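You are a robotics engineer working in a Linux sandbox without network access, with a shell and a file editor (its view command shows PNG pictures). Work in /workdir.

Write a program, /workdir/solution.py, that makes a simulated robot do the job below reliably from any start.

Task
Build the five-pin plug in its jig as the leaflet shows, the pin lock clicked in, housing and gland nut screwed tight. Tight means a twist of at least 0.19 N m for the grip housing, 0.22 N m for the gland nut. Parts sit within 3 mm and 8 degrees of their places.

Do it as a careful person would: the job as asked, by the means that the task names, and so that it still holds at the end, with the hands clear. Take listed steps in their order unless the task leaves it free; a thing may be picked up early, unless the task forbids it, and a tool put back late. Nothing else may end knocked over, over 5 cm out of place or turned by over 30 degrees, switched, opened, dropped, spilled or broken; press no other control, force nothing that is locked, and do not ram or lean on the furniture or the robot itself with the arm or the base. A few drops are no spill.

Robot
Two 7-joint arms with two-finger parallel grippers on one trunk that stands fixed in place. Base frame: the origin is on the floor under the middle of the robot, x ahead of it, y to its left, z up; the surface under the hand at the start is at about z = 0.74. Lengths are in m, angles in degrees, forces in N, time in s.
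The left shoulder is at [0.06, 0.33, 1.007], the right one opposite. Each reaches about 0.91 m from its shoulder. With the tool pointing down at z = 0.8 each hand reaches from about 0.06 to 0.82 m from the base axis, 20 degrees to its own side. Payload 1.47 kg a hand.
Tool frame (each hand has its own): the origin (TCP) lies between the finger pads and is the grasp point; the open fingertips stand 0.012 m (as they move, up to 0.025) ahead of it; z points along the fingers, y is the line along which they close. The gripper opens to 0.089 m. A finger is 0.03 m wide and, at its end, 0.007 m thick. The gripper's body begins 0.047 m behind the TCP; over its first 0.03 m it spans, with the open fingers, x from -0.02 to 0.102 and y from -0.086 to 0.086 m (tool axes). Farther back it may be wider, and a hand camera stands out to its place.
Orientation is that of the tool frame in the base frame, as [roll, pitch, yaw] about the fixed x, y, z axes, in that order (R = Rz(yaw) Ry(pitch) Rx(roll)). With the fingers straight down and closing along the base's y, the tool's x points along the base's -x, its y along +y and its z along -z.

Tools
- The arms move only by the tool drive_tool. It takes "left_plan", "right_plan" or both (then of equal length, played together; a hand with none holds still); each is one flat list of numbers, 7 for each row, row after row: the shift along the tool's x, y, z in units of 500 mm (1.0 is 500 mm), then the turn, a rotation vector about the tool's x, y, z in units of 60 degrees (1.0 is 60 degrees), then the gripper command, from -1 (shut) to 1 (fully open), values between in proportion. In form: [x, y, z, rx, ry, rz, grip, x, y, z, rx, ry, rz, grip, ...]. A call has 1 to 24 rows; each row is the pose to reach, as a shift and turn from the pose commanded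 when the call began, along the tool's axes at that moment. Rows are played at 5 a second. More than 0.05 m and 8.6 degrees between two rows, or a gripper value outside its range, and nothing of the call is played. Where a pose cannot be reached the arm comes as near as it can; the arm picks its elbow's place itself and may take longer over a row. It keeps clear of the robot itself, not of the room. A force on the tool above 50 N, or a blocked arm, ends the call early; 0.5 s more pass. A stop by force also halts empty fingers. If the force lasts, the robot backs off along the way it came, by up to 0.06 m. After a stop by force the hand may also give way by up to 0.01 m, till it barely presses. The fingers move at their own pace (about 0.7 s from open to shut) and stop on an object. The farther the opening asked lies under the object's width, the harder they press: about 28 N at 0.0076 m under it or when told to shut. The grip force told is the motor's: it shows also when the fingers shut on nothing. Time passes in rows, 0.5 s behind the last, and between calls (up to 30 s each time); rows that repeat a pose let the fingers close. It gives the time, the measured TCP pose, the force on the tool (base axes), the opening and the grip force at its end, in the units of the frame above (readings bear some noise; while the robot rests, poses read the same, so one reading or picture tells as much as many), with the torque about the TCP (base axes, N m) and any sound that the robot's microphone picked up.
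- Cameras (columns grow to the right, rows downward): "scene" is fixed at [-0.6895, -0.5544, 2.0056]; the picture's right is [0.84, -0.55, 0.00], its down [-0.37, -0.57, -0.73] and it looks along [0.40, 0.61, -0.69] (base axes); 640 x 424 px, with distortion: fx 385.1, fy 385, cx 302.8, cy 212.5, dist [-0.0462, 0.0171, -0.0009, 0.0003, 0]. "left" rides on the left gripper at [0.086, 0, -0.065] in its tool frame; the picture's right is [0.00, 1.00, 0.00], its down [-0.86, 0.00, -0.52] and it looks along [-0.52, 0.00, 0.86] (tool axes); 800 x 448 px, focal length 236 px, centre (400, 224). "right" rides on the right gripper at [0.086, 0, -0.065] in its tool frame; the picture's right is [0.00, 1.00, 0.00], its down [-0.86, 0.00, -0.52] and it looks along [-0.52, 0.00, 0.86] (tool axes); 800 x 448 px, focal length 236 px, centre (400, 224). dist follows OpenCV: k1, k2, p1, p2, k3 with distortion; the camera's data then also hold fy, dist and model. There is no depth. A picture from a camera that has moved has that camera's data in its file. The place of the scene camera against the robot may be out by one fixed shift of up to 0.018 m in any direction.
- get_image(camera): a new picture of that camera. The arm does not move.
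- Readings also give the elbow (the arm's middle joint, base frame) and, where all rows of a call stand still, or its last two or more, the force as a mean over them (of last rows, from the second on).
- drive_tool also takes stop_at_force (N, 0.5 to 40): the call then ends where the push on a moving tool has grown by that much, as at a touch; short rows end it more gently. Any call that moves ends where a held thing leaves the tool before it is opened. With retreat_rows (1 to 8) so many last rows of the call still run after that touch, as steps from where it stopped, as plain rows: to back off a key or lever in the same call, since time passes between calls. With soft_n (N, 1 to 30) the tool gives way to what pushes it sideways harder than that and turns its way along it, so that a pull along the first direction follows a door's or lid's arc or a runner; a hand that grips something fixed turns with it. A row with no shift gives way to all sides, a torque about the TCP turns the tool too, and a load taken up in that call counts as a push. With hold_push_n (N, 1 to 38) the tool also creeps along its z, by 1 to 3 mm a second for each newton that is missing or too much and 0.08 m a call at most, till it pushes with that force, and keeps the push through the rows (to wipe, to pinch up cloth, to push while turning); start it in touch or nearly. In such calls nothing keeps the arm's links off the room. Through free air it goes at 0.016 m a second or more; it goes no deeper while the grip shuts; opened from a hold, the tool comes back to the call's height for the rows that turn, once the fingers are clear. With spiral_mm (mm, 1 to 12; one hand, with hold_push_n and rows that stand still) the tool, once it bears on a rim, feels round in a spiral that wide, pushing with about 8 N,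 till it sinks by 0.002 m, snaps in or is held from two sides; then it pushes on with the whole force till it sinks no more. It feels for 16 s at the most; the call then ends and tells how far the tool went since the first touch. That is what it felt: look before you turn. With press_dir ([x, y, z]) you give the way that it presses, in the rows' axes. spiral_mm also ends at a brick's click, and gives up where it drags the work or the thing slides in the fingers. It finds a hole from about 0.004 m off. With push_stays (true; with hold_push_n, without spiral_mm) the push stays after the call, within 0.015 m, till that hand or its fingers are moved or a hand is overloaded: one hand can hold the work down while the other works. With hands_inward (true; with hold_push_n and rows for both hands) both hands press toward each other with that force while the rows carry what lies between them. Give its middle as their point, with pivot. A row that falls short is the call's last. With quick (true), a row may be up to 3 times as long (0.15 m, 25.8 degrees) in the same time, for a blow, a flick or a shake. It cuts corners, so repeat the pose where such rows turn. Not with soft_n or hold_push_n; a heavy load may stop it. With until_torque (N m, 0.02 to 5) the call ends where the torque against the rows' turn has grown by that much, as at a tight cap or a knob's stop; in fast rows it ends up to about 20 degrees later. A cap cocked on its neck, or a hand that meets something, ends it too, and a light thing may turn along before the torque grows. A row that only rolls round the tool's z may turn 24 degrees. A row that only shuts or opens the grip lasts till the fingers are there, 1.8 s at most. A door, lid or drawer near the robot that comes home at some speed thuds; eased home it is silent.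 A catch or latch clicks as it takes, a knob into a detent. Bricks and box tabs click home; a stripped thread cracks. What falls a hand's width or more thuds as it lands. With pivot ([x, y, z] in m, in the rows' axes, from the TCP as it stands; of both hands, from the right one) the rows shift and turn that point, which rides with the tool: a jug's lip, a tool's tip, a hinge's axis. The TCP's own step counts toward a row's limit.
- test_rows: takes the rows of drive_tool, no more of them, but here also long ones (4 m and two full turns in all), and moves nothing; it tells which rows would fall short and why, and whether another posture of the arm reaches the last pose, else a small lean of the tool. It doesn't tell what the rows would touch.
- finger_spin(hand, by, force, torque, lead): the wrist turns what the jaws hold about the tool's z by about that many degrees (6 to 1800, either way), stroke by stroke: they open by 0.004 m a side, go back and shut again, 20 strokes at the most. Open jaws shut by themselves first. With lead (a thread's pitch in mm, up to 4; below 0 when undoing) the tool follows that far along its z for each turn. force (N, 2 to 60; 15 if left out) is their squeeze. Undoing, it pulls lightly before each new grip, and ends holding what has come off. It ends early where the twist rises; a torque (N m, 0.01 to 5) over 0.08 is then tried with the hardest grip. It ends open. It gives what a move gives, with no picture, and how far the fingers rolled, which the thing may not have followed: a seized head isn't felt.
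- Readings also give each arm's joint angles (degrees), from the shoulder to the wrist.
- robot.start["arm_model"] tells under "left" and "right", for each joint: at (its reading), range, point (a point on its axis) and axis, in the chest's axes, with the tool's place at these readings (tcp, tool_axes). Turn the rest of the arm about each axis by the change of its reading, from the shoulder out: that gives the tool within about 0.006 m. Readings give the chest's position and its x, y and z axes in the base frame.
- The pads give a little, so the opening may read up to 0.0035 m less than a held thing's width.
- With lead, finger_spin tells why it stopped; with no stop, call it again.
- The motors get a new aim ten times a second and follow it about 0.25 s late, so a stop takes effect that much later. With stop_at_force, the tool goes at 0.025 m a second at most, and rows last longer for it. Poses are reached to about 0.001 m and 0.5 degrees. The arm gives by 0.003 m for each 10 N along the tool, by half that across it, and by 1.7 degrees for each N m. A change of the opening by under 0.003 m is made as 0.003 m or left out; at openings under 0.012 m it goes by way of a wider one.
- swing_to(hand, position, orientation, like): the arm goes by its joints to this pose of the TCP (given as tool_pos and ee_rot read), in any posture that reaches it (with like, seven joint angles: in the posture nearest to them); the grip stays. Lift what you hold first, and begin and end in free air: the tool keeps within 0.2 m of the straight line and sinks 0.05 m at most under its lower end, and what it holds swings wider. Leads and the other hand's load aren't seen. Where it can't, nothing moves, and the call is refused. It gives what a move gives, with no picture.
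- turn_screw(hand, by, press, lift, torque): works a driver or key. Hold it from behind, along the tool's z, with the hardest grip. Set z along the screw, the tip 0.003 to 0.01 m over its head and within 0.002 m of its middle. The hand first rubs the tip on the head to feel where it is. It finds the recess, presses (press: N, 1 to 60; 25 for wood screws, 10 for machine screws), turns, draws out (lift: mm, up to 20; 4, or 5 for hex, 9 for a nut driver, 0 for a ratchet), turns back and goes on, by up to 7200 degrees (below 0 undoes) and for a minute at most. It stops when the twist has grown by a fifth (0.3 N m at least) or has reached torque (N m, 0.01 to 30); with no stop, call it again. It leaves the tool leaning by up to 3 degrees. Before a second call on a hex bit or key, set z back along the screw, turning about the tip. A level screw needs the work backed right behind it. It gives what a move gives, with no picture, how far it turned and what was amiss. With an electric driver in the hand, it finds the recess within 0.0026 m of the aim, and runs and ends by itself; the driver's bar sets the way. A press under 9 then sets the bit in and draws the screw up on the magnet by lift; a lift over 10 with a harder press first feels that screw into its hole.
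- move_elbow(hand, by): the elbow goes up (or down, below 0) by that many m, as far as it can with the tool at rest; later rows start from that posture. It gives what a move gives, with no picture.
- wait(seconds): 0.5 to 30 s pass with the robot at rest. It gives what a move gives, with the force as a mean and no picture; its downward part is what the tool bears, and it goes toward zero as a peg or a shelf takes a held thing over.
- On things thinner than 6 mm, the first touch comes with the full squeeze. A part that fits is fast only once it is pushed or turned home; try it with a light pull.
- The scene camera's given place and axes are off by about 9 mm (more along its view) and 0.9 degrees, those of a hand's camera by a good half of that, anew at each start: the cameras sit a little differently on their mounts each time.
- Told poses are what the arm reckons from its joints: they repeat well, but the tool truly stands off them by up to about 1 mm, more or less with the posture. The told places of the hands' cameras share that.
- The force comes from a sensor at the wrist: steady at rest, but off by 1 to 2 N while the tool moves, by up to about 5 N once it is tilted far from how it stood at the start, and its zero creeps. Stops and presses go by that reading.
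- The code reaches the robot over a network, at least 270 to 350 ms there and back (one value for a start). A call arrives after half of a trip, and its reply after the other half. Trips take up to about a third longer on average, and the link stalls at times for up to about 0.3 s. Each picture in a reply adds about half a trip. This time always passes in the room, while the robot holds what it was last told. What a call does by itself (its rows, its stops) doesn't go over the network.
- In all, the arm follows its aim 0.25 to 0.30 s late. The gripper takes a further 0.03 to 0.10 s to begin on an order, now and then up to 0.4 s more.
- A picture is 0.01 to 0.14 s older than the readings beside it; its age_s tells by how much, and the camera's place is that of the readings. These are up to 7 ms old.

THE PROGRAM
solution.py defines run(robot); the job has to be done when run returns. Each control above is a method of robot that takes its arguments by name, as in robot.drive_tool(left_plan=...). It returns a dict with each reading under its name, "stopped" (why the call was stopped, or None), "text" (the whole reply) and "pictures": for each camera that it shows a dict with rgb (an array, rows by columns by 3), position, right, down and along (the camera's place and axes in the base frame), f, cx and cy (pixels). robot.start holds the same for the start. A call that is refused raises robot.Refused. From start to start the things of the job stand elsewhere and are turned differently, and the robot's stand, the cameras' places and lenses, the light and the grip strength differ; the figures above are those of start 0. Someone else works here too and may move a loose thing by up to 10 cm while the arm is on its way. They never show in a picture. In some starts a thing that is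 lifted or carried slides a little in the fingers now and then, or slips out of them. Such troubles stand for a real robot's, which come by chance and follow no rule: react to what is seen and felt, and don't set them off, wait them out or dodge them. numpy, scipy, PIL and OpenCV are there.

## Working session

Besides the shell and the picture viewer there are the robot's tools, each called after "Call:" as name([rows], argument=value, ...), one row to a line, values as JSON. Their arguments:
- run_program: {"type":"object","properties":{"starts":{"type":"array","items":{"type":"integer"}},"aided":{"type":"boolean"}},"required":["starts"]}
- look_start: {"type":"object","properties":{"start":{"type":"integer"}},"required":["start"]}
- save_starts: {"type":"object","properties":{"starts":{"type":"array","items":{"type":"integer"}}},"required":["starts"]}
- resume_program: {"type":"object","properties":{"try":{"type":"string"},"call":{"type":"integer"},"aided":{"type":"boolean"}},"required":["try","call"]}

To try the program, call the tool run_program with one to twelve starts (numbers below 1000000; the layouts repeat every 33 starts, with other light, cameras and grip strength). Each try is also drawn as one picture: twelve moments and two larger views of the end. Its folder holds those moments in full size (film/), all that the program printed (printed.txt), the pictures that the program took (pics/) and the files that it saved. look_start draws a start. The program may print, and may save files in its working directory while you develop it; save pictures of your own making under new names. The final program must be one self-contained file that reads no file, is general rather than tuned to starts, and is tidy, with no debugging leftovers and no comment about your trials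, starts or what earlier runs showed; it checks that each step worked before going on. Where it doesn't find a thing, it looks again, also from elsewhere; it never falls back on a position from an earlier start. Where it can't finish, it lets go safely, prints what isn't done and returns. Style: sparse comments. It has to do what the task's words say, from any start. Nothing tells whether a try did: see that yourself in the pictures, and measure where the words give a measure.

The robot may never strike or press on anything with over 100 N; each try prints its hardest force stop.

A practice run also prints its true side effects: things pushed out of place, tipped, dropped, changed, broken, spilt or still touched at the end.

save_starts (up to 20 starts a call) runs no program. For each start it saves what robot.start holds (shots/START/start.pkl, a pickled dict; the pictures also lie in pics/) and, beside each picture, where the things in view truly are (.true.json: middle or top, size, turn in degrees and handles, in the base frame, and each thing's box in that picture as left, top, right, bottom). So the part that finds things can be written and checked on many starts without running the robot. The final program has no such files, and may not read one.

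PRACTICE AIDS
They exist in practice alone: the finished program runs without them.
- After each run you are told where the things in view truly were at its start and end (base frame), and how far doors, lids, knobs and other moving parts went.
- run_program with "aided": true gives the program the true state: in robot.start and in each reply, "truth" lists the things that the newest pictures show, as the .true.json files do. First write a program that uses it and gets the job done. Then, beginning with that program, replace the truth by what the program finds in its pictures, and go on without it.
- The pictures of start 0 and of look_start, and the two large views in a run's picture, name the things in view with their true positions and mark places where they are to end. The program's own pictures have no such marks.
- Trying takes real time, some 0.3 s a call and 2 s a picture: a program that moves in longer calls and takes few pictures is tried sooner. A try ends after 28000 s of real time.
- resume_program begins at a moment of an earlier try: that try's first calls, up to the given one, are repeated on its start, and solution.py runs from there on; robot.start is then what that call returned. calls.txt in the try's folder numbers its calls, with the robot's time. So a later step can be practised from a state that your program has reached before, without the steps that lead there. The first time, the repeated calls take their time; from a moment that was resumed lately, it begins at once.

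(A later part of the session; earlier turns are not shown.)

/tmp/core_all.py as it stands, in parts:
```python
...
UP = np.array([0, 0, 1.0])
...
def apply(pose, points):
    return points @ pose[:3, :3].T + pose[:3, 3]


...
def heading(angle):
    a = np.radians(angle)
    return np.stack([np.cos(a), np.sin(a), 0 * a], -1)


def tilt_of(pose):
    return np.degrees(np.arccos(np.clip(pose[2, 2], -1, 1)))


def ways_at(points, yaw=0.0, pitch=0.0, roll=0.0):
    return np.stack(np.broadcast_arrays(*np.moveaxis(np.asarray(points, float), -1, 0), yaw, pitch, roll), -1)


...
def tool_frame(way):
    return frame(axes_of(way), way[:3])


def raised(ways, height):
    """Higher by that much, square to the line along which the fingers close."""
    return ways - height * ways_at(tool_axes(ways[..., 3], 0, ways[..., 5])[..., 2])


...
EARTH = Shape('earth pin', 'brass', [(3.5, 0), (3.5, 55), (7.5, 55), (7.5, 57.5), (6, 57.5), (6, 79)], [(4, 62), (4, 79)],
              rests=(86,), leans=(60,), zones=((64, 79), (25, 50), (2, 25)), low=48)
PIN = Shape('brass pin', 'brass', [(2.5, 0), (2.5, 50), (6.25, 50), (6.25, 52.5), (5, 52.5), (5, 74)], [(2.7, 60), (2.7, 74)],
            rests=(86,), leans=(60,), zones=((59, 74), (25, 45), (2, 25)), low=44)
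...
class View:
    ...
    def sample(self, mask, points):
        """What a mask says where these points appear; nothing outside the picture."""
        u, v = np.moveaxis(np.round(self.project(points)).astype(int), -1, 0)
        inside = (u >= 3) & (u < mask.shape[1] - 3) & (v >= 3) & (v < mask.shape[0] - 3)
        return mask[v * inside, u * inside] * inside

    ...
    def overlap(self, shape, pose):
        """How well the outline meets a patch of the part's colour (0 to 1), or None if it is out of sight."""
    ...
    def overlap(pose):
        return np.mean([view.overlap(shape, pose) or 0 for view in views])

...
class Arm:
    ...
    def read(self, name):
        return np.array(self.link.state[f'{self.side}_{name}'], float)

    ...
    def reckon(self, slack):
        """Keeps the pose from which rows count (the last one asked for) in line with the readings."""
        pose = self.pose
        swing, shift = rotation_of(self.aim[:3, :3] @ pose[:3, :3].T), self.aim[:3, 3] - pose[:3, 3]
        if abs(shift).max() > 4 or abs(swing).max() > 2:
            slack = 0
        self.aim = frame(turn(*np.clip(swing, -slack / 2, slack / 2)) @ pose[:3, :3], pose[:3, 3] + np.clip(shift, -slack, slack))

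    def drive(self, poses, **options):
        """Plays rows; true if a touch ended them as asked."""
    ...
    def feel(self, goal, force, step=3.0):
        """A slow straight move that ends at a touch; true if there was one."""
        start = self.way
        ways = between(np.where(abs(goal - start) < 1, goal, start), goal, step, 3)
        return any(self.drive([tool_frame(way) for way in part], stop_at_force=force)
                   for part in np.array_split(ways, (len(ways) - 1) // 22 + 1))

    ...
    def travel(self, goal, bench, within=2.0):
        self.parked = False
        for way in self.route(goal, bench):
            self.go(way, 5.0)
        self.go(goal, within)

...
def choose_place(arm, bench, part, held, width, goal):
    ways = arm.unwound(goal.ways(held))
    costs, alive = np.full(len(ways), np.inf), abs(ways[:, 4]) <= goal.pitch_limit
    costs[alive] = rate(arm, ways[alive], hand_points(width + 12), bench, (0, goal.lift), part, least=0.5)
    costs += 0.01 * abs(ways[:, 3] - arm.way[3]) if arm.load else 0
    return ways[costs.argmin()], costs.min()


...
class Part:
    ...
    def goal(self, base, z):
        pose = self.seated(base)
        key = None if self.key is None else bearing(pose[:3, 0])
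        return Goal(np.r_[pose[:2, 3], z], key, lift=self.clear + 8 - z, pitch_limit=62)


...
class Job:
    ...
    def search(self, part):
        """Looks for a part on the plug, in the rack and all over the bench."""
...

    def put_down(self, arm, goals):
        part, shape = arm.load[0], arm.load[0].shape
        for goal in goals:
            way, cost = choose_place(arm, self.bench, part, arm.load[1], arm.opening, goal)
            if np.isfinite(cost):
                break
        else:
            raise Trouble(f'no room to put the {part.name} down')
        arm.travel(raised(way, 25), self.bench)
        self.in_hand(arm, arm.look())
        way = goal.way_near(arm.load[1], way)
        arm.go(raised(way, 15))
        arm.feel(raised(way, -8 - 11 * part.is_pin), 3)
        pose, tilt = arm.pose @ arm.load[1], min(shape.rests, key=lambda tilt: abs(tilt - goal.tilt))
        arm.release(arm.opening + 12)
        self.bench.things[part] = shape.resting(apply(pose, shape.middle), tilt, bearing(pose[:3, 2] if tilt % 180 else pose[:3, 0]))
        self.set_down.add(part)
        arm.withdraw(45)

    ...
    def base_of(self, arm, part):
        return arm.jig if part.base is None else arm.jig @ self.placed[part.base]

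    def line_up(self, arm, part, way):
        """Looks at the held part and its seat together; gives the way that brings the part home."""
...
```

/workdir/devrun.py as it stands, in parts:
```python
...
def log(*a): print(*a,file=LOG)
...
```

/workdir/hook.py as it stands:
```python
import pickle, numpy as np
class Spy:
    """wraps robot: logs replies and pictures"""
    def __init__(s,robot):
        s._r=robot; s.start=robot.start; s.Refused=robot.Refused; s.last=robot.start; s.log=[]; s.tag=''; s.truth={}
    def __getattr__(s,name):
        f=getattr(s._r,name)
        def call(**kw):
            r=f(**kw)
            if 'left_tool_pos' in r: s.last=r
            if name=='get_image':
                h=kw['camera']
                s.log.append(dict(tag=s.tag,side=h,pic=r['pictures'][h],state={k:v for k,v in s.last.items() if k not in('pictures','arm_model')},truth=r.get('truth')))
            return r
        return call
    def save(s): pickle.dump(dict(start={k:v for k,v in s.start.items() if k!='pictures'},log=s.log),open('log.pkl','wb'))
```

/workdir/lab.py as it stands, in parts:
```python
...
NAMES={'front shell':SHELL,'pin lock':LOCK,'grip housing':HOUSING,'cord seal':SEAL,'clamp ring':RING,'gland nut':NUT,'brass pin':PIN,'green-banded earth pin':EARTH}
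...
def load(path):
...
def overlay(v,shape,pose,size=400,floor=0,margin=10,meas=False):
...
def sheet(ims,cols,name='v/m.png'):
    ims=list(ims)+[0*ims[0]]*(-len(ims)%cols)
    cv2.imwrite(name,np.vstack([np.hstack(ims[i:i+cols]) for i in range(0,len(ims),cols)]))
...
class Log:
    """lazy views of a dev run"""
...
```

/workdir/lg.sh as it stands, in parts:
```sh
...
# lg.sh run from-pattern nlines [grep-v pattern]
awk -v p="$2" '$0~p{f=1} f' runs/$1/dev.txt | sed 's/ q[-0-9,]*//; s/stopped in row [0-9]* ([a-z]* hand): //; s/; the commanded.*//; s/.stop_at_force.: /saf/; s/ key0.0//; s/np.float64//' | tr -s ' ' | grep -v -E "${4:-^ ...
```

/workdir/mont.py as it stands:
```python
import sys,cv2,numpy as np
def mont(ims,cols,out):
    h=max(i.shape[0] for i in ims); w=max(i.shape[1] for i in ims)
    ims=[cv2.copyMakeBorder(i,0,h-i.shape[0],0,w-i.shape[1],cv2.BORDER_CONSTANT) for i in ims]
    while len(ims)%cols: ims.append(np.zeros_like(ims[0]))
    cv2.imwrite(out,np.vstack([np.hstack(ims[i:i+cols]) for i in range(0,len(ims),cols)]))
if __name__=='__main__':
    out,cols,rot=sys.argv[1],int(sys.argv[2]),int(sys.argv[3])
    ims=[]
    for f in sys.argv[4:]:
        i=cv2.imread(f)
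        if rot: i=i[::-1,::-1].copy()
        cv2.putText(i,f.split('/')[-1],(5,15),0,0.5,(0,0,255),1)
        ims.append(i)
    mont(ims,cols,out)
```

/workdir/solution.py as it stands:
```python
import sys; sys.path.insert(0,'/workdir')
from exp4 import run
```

View /workdir/v/m.png

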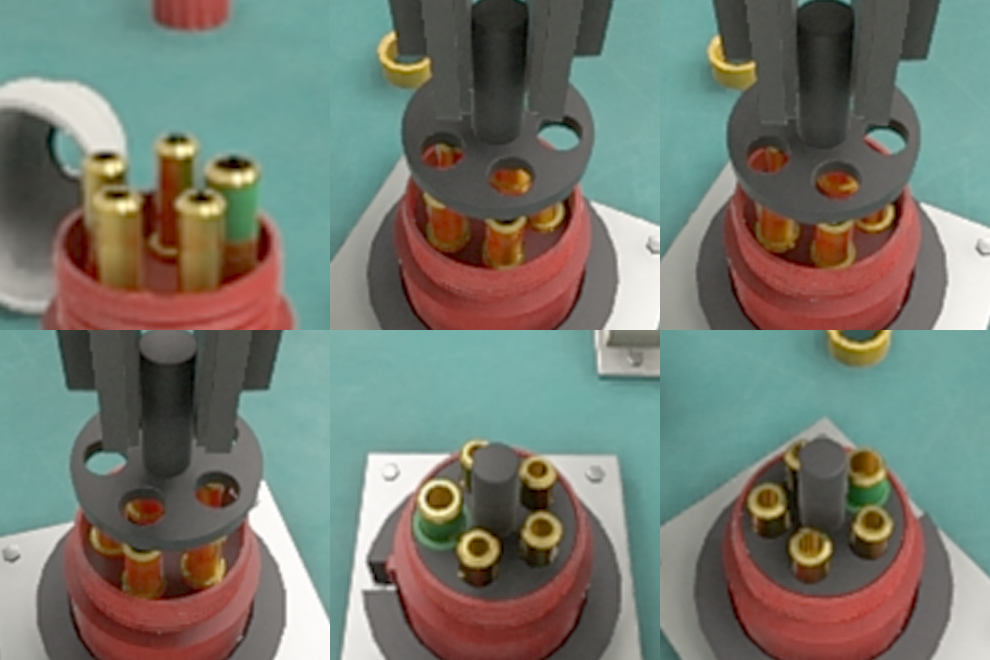

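```bash
cd /workdir; cat > tries.py <<'EOF'
import re,glob,sys,collections
S=collections.defaultdict(list)
for f in sorted(sum((glob.glob(f'runs/{p}*/dev.txt') for p in sys.argv[1:]),[])):
    cur=None
    for l in open(f):
        m=re.search(r'> t[\d.]+ (\w+) ?(.*)',l)
        if m:
            if cur and cur[1]: S[cur[0]].append((f.split('/')[1],cur[1]))
            cur=(m[2].strip(),[]) if m[1]=='insert' else None
        elif cur and 'stop_at_force' in l:
            w=re.search(r"\} \[([^\]]*)\]",l)[1].split(); cur[1].append((int(re.search(r"force': (\d+)",l)[1]),float(w[2]),'TOUCH' in l))
for k,v in S.items():
    base=1+(k.endswith('pin') or k in('grip housing',))
    n=[sum(a==4 for a,_,_ in t)-base+1 for _,t in v]
    print(k,len(v),sorted(collections.Counter(n).items()))
    for (r,t),c in zip(v,n):
        if c>2 and k in('pin lock','clamp ring','gland nut','cord seal'): print('    ',r,' '.join(f"{z-t[-1][1]:.1f}{'*' if a>4 else ''}" for a,z,_ in t[:14]))
EOF
python tries.py 025 027 028 030 032 033 034 035
```

```text
front shell 35 [(1, 33), (2, 1), (21, 1)]
earth pin 31 [(1, 31)]
brass pin 125 [(0, 5), (1, 117), (2, 2), (7, 1)]
pin lock 39 [(1, 10), (2, 14), (4, 1), (6, 2), (7, 1), (10, 1), (21, 10)]
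     025_start1 18.0 17.9 18.2 17.2 17.9 17.9 0.0
     027_start15 17.8 17.7 18.3 17.3 17.6 0.0
     033_start26 17.8 17.7 18.2 0.0
     034_start17 0.3 -0.8 0.8 -0.4 0.4 -0.2 0.1 0.6 0.9 0.0 1.3 0.0 1.6 0.4
     034_start17 6.2 -0.2 -0.3* 7.1 6.1 6.4 6.3 6.0 7.0 6.7 6.4 7.0 6.4 6.5
     034_start17 0.6 -6.4 -6.5* 0.9 0.3 0.6 0.4 0.7 1.5 1.2 0.3 1.4 0.1 0.7
     034_start17 0.5 -6.5 -6.5* 0.9 0.0 0.4 -1.7 -6.5* -6.5 -6.4* 1.0 0.8 -0.2 1.5
     034_start17 0.4 -1.0 -6.2* 1.3 -0.3 -5.9 -6.1* 0.4 0.4 1.5 1.1 0.5 1.9 1.0
     034_start19 6.3 0.2 0.1* 7.4 0.2 0.0* 7.2 0.1 0.1* 7.3 7.8 7.2 6.9 7.1
     034_start19 -7.8 -7.8* -8.1 -8.2* -1.5 -7.9 -8.0* -1.1 -8.0 -8.2* -8.1 -8.3* -0.9 -1.5
     034_start19 -0.7 -6.9 -6.6* -0.2 -7.0 -7.0* 0.2 -6.7 -7.0* -6.9 -7.1* 1.3 0.4 -0.9
     034_start19 -0.3 -7.4 -7.4* 0.3 -0.7 0.1 -7.1 -7.3* -7.4 -7.5* 0.3 -0.4 -7.4 -7.4*
     035_start16 17.9 17.2 18.4 18.2 17.9 0.0
     035_start18 0.2 -0.8 0.7 1.1 0.2 -0.1 -0.7 1.2 -0.1 -0.7 1.3 0.2 1.1 0.1
     035_start18 18.3 17.6 19.3 17.9 18.3 18.2 17.8 19.2 18.3 0.0
grip housing 27 [(1, 27)]
cord seal 34 [(1, 33), (21, 1)]
     035_start19 0.8 0.8 0.9 0.9 1.0 0.9 1.1 1.2 1.1 1.0 1.1 1.1 1.0 1.4
clamp ring 24 [(1, 16), (2, 7), (4, 1)]
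     027_start6 10.7 10.4 10.3 0.0
gland nut 24 [(1, 24)]
```

```bash
cd /workdir; cat > exp6.py <<'EOF'
"""capture range of the lock and the ring"""
from devrun import *
import devrun
def patch(job,spy,log):
    oi=Job.insert
    def insert(s,arm,part):
        if part not in (PIN_LOCK,CLAMP_RING): return oi(s,arm,part)
        way,cost=choose_place(arm,s.bench,part,arm.load[1],arm.opening,part.goal(s.base_of(arm,part),part.lowest))
        arm.travel(raised(way,part.clear+12-part.lowest),s.bench)
        over=part.entry+3-part.home; aim=s.line_up(arm,part,way); D=over-10
        h=lambda: arm.way[2]-aim[2]
        offs=[(0,0,0)]+[(*r*heading(a)[:2],t) for r,t in((1,0),(1.6,0),(2.2,0),(1,2.5)) for a in np.arange(4)*90+r*50+t*20]
        for x,y,t in offs:
            way=aim+ways_at([x,y,0],t*(part is PIN_LOCK)); res=[]
            arm.go(raised(way,over),0.8)
            arm.feel(raised(way,D),4,2.5); res.append(h())
            if res[-1]>D+2:
                arm.feel(raised(way,D),10,2.5); res.append(h())
            if res[-1]>D+2:
                w=arm.way; w[:2]=way[:2]; w[3:]=way[3:]
                rows=[tool_frame(w+ways_at(1.5*min(1,i/3)*heading(40*i),2.5*np.sin(i*1.1)*(part is PIN_LOCK))) for i in range(20)]+[tool_frame(w)]
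                arm.drive(rows,hold_push_n=5); arm.reckon(0); res.append(h())
            log('!!! TRY',part.name,np.round([x,y,t],1),np.round(res,1),np.round(arm.read('force'),1))
            arm.go(raised(way,over),step=10)
        arm.go(raised(aim,over+12),step=10)
        return oi(s,arm,part)
    Job.insert=insert
def run(robot): devrun.run(robot,patch)
EOF
printf "import sys; sys.path.insert(0,'/workdir')\nfrom exp6 import run\n" > solution.py
```

```text
(no output)
```

Call:
run_program(starts=[18,26], aided=true)

```text
start 18: the program ran to its end; ended at 1187 s after 579 calls; force stops 0; side effects: none; picture: runs/036_start18/film.png
truly, at the start (base frame, m): front shell middle [0.539, 0.25, 0.774], turned -130.0 degrees; brass pin middle [0.7, 0.37, 0.783], turned -90.0 degrees; brass pin middle [0.7, 0.34, 0.783], turned -90.0 degrees; green-banded earth pin middle [0.7, 0.31, 0.785], turned -90.0 degrees; brass pin middle [0.7, 0.28, 0.783], turned -90.0 degrees; brass pin middle [0.7, 0.25, 0.783], turned -90.0 degrees; cord seal middle [0.466, -0.137, 0.75], turned -51.0 degrees; clamp ring middle [0.528, 0.005, 0.747], turned 70.0 degrees; pin lock middle [0.643, 0.23, 0.76], turned -117.0 degrees; grip housing middle [0.645, -0.074, 0.766], turned -107.0 degrees; gland nut middle [0.551, -0.31, 0.756], turned -162.0 degrees
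truly, at the end (base frame, m): front shell middle [0.628, 0.099, 0.786], turned -91.0 degrees; cord seal middle [0.63, 0.099, 0.908], turned -21.0 degrees; grip housing middle [0.63, 0.099, 0.855], turned 127.0 degrees; gland nut middle [0.63, 0.099, 0.909], turned 146.0 degrees; scrap tray middle [0.64, -0.58, 0.755], turned -90.0 degrees

start 26: the program ran to its end; ended at 337 s after 161 calls; force stops 0; side effects: plug pin3 is still touched; picture: runs/036_start26/film.png
truly, at the start (base frame, m): front shell middle [0.484, 0.064, 0.774], turned -99.0 degrees; brass pin middle [0.7, 0.22, 0.783], turned -90.0 degrees; brass pin middle [0.7, 0.19, 0.783], turned -90.0 degrees; green-banded earth pin middle [0.7, 0.16, 0.785], turned -90.0 degrees; brass pin middle [0.7, 0.13, 0.783], turned -90.0 degrees; brass pin middle [0.7, 0.1, 0.783], turned -90.0 degrees; cord seal middle [0.721, -0.242, 0.75], turned 131.0 degrees; clamp ring middle [0.448, -0.139, 0.747], turned 175.0 degrees; pin lock middle [0.572, -0.245, 0.76], turned -83.0 degrees; grip housing middle [0.706, -0.406, 0.766], turned -161.0 degrees; gland nut middle [0.73, -0.066, 0.756], turned -169.0 degrees; two-way adapter middle [0.568, 0.821, 0.749], turned 10.0 degrees; brown mailer right inner wall middle [0.483, 0.956, 0.741], turned to 0.0 degrees (shut 90.0, open 0.0); brown mailer right wall top middle [0.483, 0.99, 0.741], turned to 0.0 degrees (shut 90.0, open 0.0)
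truly, at the end (base frame, m): front shell middle [0.628, -0.051, 0.786], turned -90.0 degrees; brass pin middle [0.7, 0.22, 0.783], turned -90.0 degrees; brass pin middle [0.7, 0.19, 0.783], turned -90.0 degrees; green-banded earth pin middle [0.615, -0.051, 0.795], turned -40.0 degrees; brass pin middle [0.359, 0.579, 1.004], turned -30.0 degrees; brass pin middle [0.625, -0.065, 0.797], turned -90.0 degrees; cord seal middle [0.721, -0.242, 0.75], turned 131.0 degrees; clamp ring middle [0.448, -0.139, 0.747], turned 175.0 degrees; pin lock middle [0.572, -0.245, 0.76], turned -83.0 degrees; grip housing middle [0.706, -0.406, 0.766], turned -161.0 degrees; gland nut middle [0.73, -0.066, 0.756], turned -169.0 degrees; two-way adapter middle [0.568, 0.821, 0.749], turned 10.0 degrees; scrap tray middle [0.64, -0.73, 0.755], turned -90.0 degrees
truly, parts that move: brown mailer right inner wall turns from 90 (shut) to 0 (open) degrees: 0 at the start, 0 to 0 on the way, 0 at the end; brown mailer right wall top turns from 90 (shut) to 0 (open) degrees: 0 at the start, 0 to 0 on the way, 0 at the end
```

```bash
cd /workdir; for r in runs/036*; do echo == $r; grep '!!!' $r/dev.txt | sed 's/!!! TRY //; s/pin lock/L/; s/clamp ring/R/' | tr -s ' ' | cut -c1-110; done
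```

```text
== runs/036_start18
L [0 0 0] [18.7 18.8 0.9] [-2.1 -0.6 3.4]
L [0.6 0.8 0. ] [18.7 18.7 1.5] [-0.8 -0.8 -0.1]
L [-0.8 0.6 0. ] [13.2] [-0.4 -0.3 0.4]
L [-0.6 -0.8 0. ] [18.8 18.6 0.7] [-1. 1.3 4.6]
L [ 0.8 -0.6 0. ] [19.1 19.5 0.9] [-2.4 0.8 4.1]
L [0.3 1.6 0. ] [18.9 18.3 1. ] [-1.8 -1.5 4.3]
L [-1.6 0.3 0. ] [12.5] [ 0.5 -0.2 0.3]
L [-0.3 -1.6 0. ] [19. 19. 0.7] [-0.1 0.7 4. ]
L [ 1.6 -0.3 0. ] [19.4 19.5 9.4] [-1. 0.1 0.4]
L [-0.8 2.1 0. ] [18.9 13.7] [-0.3 -0.4 0.4]
L [-2.1 -0.8 0. ] [18.3 12.9] [ 0.1 0.6 -0.2]
L [ 0.8 -2.1 0. ] [20.3 20.3 20.2] [-0.7 0. 4.4]
L [2.1 0.8 0. ] [20.2 20.1 20.2] [ 0.5 -0.7 4. ]
L [-0.2 1. 2.5] [19.7 19.3 1.6] [ 0.4 -2.7 1.7]
L [-1. -0.2 2.5] [17.5 12.6] [0.4 0.1 0.2]
L [ 0.2 -1. 2.5] [18.1 18.2 1. ] [-1.8 0.8 3.9]
L [1. 0.2 2.5] [18.7 18.8 0.6] [-2.8 0.4 4.4]
R [0 0 0] [3.6] [-0.5 -0.2 -0.3]
R [0.6 0.8 0. ] [10.3 4.4] [-1. -0.9 0. ]
R [-0.8 0.6 0. ] [9.7 4.8] [-0.3 -0.5 0.3]
R [-0.6 -0.8 0. ] [12.2 3.7] [-0.4 -0.4 0. ]
R [ 0.8 -0.6 0. ] [11.4 9.2 9.2] [-0.7 -0.7 4. ]
R [0.3 1.6 0. ] [11. 9.8 10.2] [-0.3 -1.1 5.1]
R [-1.6 0.3 0. ] [11.8 4. ] [ 0. -0.5 -0.1]
R [-0.3 -1.6 0. ] [12.3 7.9 1.2] [-1.3 0.9 5.6]
R [ 1.6 -0.3 0. ] [10.4 9.4 9.6] [-0.6 -0.6 5.3]
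R [-0.8 2.1 0. ] [11.6 10.1 10.7] [0.2 0.2 4.8]
R [-2.1 -0.8 0. ] [10.9 3.7] [0.1 0. 0. ]
R [ 0.8 -2.1 0. ] [10. 4.3] [-0.4 0.5 0. ]
R [2.1 0.8 0. ] [10.8 9.8 10. ] [-0.8 -0.8 5.3]
R [-0.2 1. 2.5] [11.1 9.8 10.4] [0.5 0.6 4. ]
R [-1. -0.2 2.5] [3.8] [-0.6 -0.1 -0.3]
R [ 0.2 -1. 2.5] [9.8 5.2] [-0.4 0. 0.5]
R [1. 0.2 2.5] [10.6 9.4 0.4] [-1.4 0.3 5.2]
== runs/036_start26
!!! While putting in the brass pin: the left arm does not reach its goal
!!! While putting in the brass pin: the left arm does not reach its goal
!!! While putting in the brass pin: the left arm does not reach its goal
!!! While putting in the brass pin: the left arm does not reach its goal
!!! While putting in the brass pin: the left arm does not reach its goal
!!! While putting in the brass pin: the left arm does not reach its goal
!!! Not done: putting in the brass pin, putting in the L, clicking the pin lock in, putting in the grip housin
```

```bash
cd /workdir; grep -n "does not reach" runs/036_start26/dev.txt | head -1; L=$(grep -n "does not reach" runs/036_start26/dev.txt | head -1 | cut -d: -f1); sed -n "$((L-16)),$((L+36))p" runs/036_start26/dev.txt | sed 's/stopped in row [0-9]* ([a-z]* hand): //; s/np.float64//' | tr -s ' ' | cut -c1-175
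```

```text
286:!!! While putting in the brass pin: the left arm does not reach its goal
 . t304.5 l drive n2 [ 694.5 123. 912.7 -130.2 -0. 0. ] F[-0.1, -0.3, -0.4] Mz0.0 w19.6 g0.1 q2,47,28,62,-20,75,77 
 . t307.5 l drive n10 [ 697.5 129.4 874.6 -200. -4.8 0. ] F[0.0, -0.4, -0.1] Mz0.02 w19.6 g0.0 q-8,47,40,74,-31,64,13 
 brass 2 1 [0.5 0.5] 0.99
 fit brass pin v2 #38 share 0.62 at [699.2 129.3 745.6] moved [-0.7 -0.5 -0.5] tilt 0.4 x-0.0 err[-0.7 -0.5 -0.5] key0.0 truetilt 0
 . t309.2 l drive n1 [ 697.6 129.8 874.6 -199.8 -4.8 0. ] F[0.0, -0.1, -0.2] Mz0.01 w19.6 g0.0 q-8,47,40,74,-31,64,14 
 . t312.2 l drive n10 {'stop_at_force': 6} [ 698. 130. 829.1 -199.8 -4.8 0. ] F[0.4, -0.7, -0.3] Mz0.01 w19.6 g0.0 q-9,51,39,77,-34,59,15 
 . t313.7 l drive n2 [ 698. 130.1 829.3 -200.3 -4.8 0. ] F[0.4, -0.9, 0.3] Mz0.01 w9.9 g28.1 q-9,51,39,77,-34,59,15 
 . t315.6 l drive n5 [ 697.2 130.4 874.2 -200.3 -4.8 0. ] F[0.0, -0.5, -0.5] Mz0.01 w9.9 g28.4 q-9,48,40,74,-32,64,13 
 > t315.6 insert brass pin
 . t318.0 l drive n6 [ 640.2 -57.9 929.1 -209.9 -4.8 0. ] F[0.2, -0.3, -0.4] Mz0.0 w9.9 g27.8 q14,53,42,54,-34,78,17 
 > INHAND brass pin slid=True before err[-0.5 -0.9 -0.1] key0.0 truetilt 0 after err[ 3.7 -3.2 0.6] key0.0 truetilt 0 d[ 4.8 -0.1 -0.3] r9.1 shares 0.51 0.71
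 fit front shell v1 #39 share 0.71 at [629.7 -50.9 752.9] moved [-0.5 -0.6 0.1] tilt 0.2 x179.7 err[-0.3 0.2 0.9] key-0.3 truetilt 0
 . t320.1 l drive n2 [ 640.4 -58.3 924.2 -210. 1. 0. ] F[0.5, -0.6, -0.2] Mz0.0 w9.9 g28.0 q28,68,35,21,-32,96,10 
 . t321.5 l drive n1 [ 640.5 -58.4 924.6 -210. 1. 0. ] F[0.3, -0.7, -0.3] Mz0.01 w9.9 g27.9 q28,68,35,21,-32,96,10 
 . t322.7 l drive n1 [ 640.5 -58.4 924.5 -210. 1. 0. ] F[0.4, -0.4, -0.5] Mz0.01 w9.9 g27.9 q28,68,35,21,-32,96,10 
 . t323.8 l drive n1 [ 640.5 -58.4 924.5 -210. 1. 0. ] F[0.3, -0.5, -0.2] Mz0.0 w9.9 g28.1 q28,68,35,21,-32,96,10 
!!! While putting in the brass pin: the left arm does not reach its goal
 > t323.8 recover 
 . t325.1 l drive n3 [ 639.7 -58.2 933. -210. 0.7 0. ] F[0.4, -0.2, -0.2] Mz0.0 w9.9 g28.5 q27,66,33,23,-30,95,10 
!!! While putting in the brass pin: the left arm does not reach its goal
 > t325.1 recover 
 . t326.6 l drive n3 [ 637.3 -57.2 939.1 -210. 0.8 0. ] F[0.2, 0.0, 0.0] Mz0.01 w9.9 g28.0 q30,66,21,19,-20,97,7 
!!! While putting in the brass pin: the left arm does not reach its goal
 > t326.6 recover 
 . t327.9 l drive n3 [ 636.4 -56.7 948.7 -210. 0.5 0. ] F[0.1, -0.3, -0.8] Mz0.01 w9.9 g28.1 q30,65,21,20,-19,97,7 
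!!! While putting in the brass pin: the left arm does not reach its goal
 > t327.9 recover 
 . t329.0 l drive n3 [ 635.3 -56.4 955.5 -210. 0.3 0. ] F[0.2, -0.5, -0.2] Mz0.01 w9.9 g28.2 q30,62,20,24,-18,96,8 
!!! While putting in the brass pin: the left arm does not reach its goal
 > t329.0 recover 
 . t330.2 l drive n3 [ 633.6 -55.3 961.2 -210.1 0.3 0. ] F[0.3, -0.3, -0.7] Mz0.0 w9.9 g28.1 q30,64,20,20,-18,98,7 
!!! While putting in the brass pin: the left arm does not reach its goal
!!! Not done: putting in the brass pin, putting in the pin lock, clicking the pin lock in, putting in the grip housing, tightening the grip housing, putting in the cord seal, 
 > t330.2 recover 
 . t331.3 l drive n3 [ 632. -53.9 967. -210. 0.4 0. ] F[0.2, -0.4, -0.8] Mz0.02 w9.9 g28.1 q30,62,20,23,-18,97,7 
 . t336.4 l drive n20 [ 360.6 580.4 1049.9 -140.1 -0.2 0. ] F[0.4, 0.0, -1.2] Mz0.01 w9.9 g28.0 q-30,-18,-9,121,-3,76,2 
mount left [-0.55 -2.09 8.96] [-0.15 -0.09 0.22] [-0.6 -0.13 0.13]
mount right [-2.1 -6.7 0.02] [ 0.06 0.08 -0.02] [-0.14 1.32 0.27]
real 138
```

```bash
cd /workdir; python - <<'EOF'
from lab import *
V=Log('036_start26'); v=V[39]
F=[f for f in v.fits if f[0]=='brass pin']
print([(round(f[2],2),round(tilt_of(f[1]))) for f in F])
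best=max(F,key=lambda f:f[2])
sheet([overlay(v,PIN,F[0][1],400,margin=25),overlay(v,PIN,best[1],400,margin=25)],2)
for f in F:
    pts=apply(f[1],np.outer(np.linspace(2,48,24),UP)); print(round(float(v.sample(v.masks['brass'][0],pts).mean()),2),round(v.overlap(PIN,f[1]) or 0,2),end=' | ')
EOF
grep -h "INHAND.* pin slid=True" runs/0*/dev.txt | tr -s ' ' | cut -c1-190
```

```text
[(np.float64(0.51), 1), (np.float64(0.71), 1), (np.float64(0.71), 1), (np.float64(0.48), 3), (np.float64(0.45), 5), (np.float64(0.42), 3), (np.float64(0.46), 2), (np.float64(0.65), 9), (np.float64(0.62), 2)]
1.0 0 | 1.0 0 | 1.0 0 | 1.0 0.66 | 0.67 0.55 | 0.62 0.54 | 0.58 0.52 | 0.71 0 | 1.0 0 |  > INHAND brass pin slid=True before err[-1.6 0.1 6.2] key0.0 truetilt 1 after err[-1.6 -0.5 0.3] key0.0 truetilt 1 d[0. 0.6 5.9] r0.1 shares 0.46 0.76
 > INHAND brass pin slid=True before err[ 0.1 -0.9 -0.6] key0.0 truetilt 0 after err[ 2.3 -3.1 -7.4] key0.0 truetilt 0 d[2.5 0.3 7.1] r4.3 shares 0.39 0.72
 > INHAND brass pin slid=True before err[-0.8 -1. 1. ] key0.0 truetilt 1 after err[ 3.9 -2.2 1.8] key0.0 truetilt 1 d[ 4.8 -0.5 -0.7] r9.3 shares 0.60 0.77
 > INHAND brass pin slid=True before err[ 4.7 -2.1 0.9] key0.0 truetilt 8 after err[ 0.4 -0.8 2.3] key0.0 truetilt 8 d[-4.7 0.2 -0.7] r-9.0 shares 0.70 0.86
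 > INHAND brass pin slid=True before err[-0.4 0.8 -0.5] key0.0 truetilt 2 after err[3.6 4. 1. ] key0.0 truetilt 2 d[ 3.9 1. -3.5] r9.3 shares 0.69 0.84
 > INHAND brass pin slid=True before err[ 4.3 3.8 -0. ] key0.0 truetilt 9 after err[0.7 0.5 0.7] key0.0 truetilt 9 d[-4.3 -0.6 2.2] r-10.7 shares 0.68 0.80
 > INHAND brass pin slid=True before err[-0.5 0. -0. ] key88.5 truetilt 85 after err[ -0.5 -0.3 -17.6] key88.5 truetilt 85 d[ 0. -0. 17.6] r-1.0 shares 0.00 0.21
 > INHAND brass pin slid=True before err[-0.5 -0.9 -0.1] key0.0 truetilt 0 after err[ 3.7 -3.2 0.6] key0.0 truetilt 0 d[ 4.8 -0.1 -0.3] r9.1 shares 0.51 0.71
```

View /workdir/v/m.png

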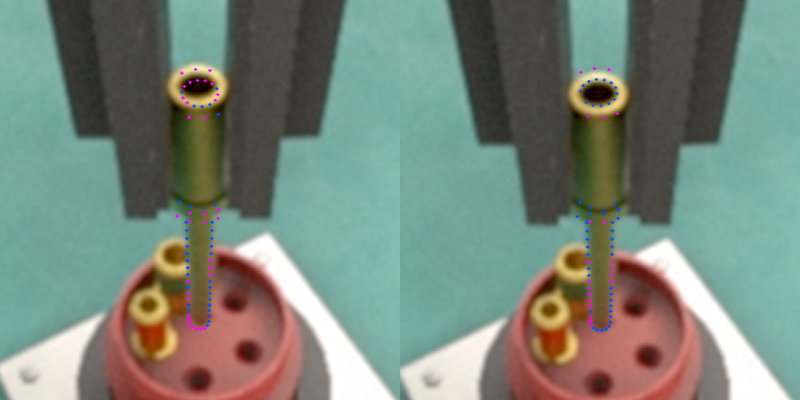

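```bash
cd /workdir; cat > t16.py <<'EOF'
from lab import *
R=[]
for f in sorted(glob.glob('runs/0*/log.pkl')):
    for i,e in enumerate(pickle.load(open(f,'rb'))['log']):
        F=[x for x in e.get('fits',[]) if x[0] in NAMES or x[0]=='earth pin']
        if e['tag'] in('insert','put_down') and len(F)>=9 and e['truth']:
            nm=F[0][0]; F=[x for x in F if x[0]==nm]; full=nm.replace('earth','green-banded earth'); shape=NAMES[full]
            T=[t for t in e['truth'] if t['name']==full]
            if not T: continue
            t=min(T,key=lambda t:np.linalg.norm(np.array(t['centre'])*1e3-apply(F[0][1],shape.middle)))
            R.append((f.split('/')[1],i,nm,[(x[1],x[2]) for x in F],t))
pickle.dump(R,open('v/inhand.pkl','wb'))
EOF
python t16.py; cat > t17.py <<'EOF'
from lab import *
R=pickle.load(open('v/inhand.pkl','rb'))
P=[r for r in R if r[2].endswith(' pin') and r[4]['tilt']<5]; print(len(P))
for run,i,nm,F,t in P:
    shape=PIN if nm[0]=='b' else EARTH; c=np.array(t['centre'])*1e3; k=F[0][0]
    e0=apply(k,shape.middle)-c
    small=[s for p,s in F[1:] if not(abs((p-k)[2,3])>3 or abs((p-k)[:3,3]).max()>7)]
    big=[(s-0.12*((p-k)[2,3]>2),p) for p,s in F[1:] if abs((p-k)[2,3])>3 or abs((p-k)[:3,3]).max()>7]
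    b=max(big,key=first); bar=max(small+[F[0][1]])
    if b[0]>bar+0.0 or b[0]>F[0][1]+0.12 or abs(e0).max()>2.5: print(run,i,'kept %.2f bar %.2f big %.2f'%(F[0][1],bar,b[0]),'e0',np.round(e0,1),'e1',np.round(apply(b[1],shape.middle)-c,1),'tilt',round(tilt_of(b[1])))
EOF
python t17.py
```

```text
169
025_start1 39 kept 0.46 bar 0.58 big 0.76 e0 [-1.2 -0.4  5.7] e1 [-1.6 -0.5  0.3] tilt 1
028_start8 143 kept 0.75 bar 0.75 big 0.81 e0 [ 0.1 -0.   0. ] e1 [-1.2  7.   1.1] tilt 13
028_start8 153 kept 0.39 bar 0.72 big 0.69 e0 [-0.1 -0.8 -0.7] e1 [ 3.1 -3.8  0.3] tilt 8
028_start8 183 kept 0.65 bar 0.69 big 0.79 e0 [-0.1  0.5  0.8] e1 [-0.8  6.6  1.8] tilt 11
033_start30 44 kept 0.60 bar 0.60 big 0.61 e0 [-0.5  0.4  0. ] e1 [ 3.  -1.4  0.4] tilt 7
033_start30 49 kept 0.64 bar 0.72 big 0.73 e0 [-0.9  0.1 -0.3] e1 [-2.6  0.9 -8.6] tilt 3
034_start17 60 kept 0.67 bar 0.67 big 0.72 e0 [-1.2 -0.3 -0.3] e1 [4.6 6.5 1.1] tilt 16
035_start17 67 kept 0.60 bar 0.77 big 0.73 e0 [-1.  -0.8  1. ] e1 [ 3.9 -2.2  1.8] tilt 9
035_start18 81 kept 0.69 bar 0.70 big 0.84 e0 [0.1 0.2 0.1] e1 [3.6 4.  1. ] tilt 9
035_start19 67 kept 0.74 bar 0.77 big 0.81 e0 [-0.8  0.7  0.6] e1 [ 0.7 -3.7  1. ] tilt 8
036_start26 39 kept 0.51 bar 0.71 big 0.65 e0 [-0.5 -0.6 -0.3] e1 [ 3.7 -3.2  0.6] tilt 9
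```

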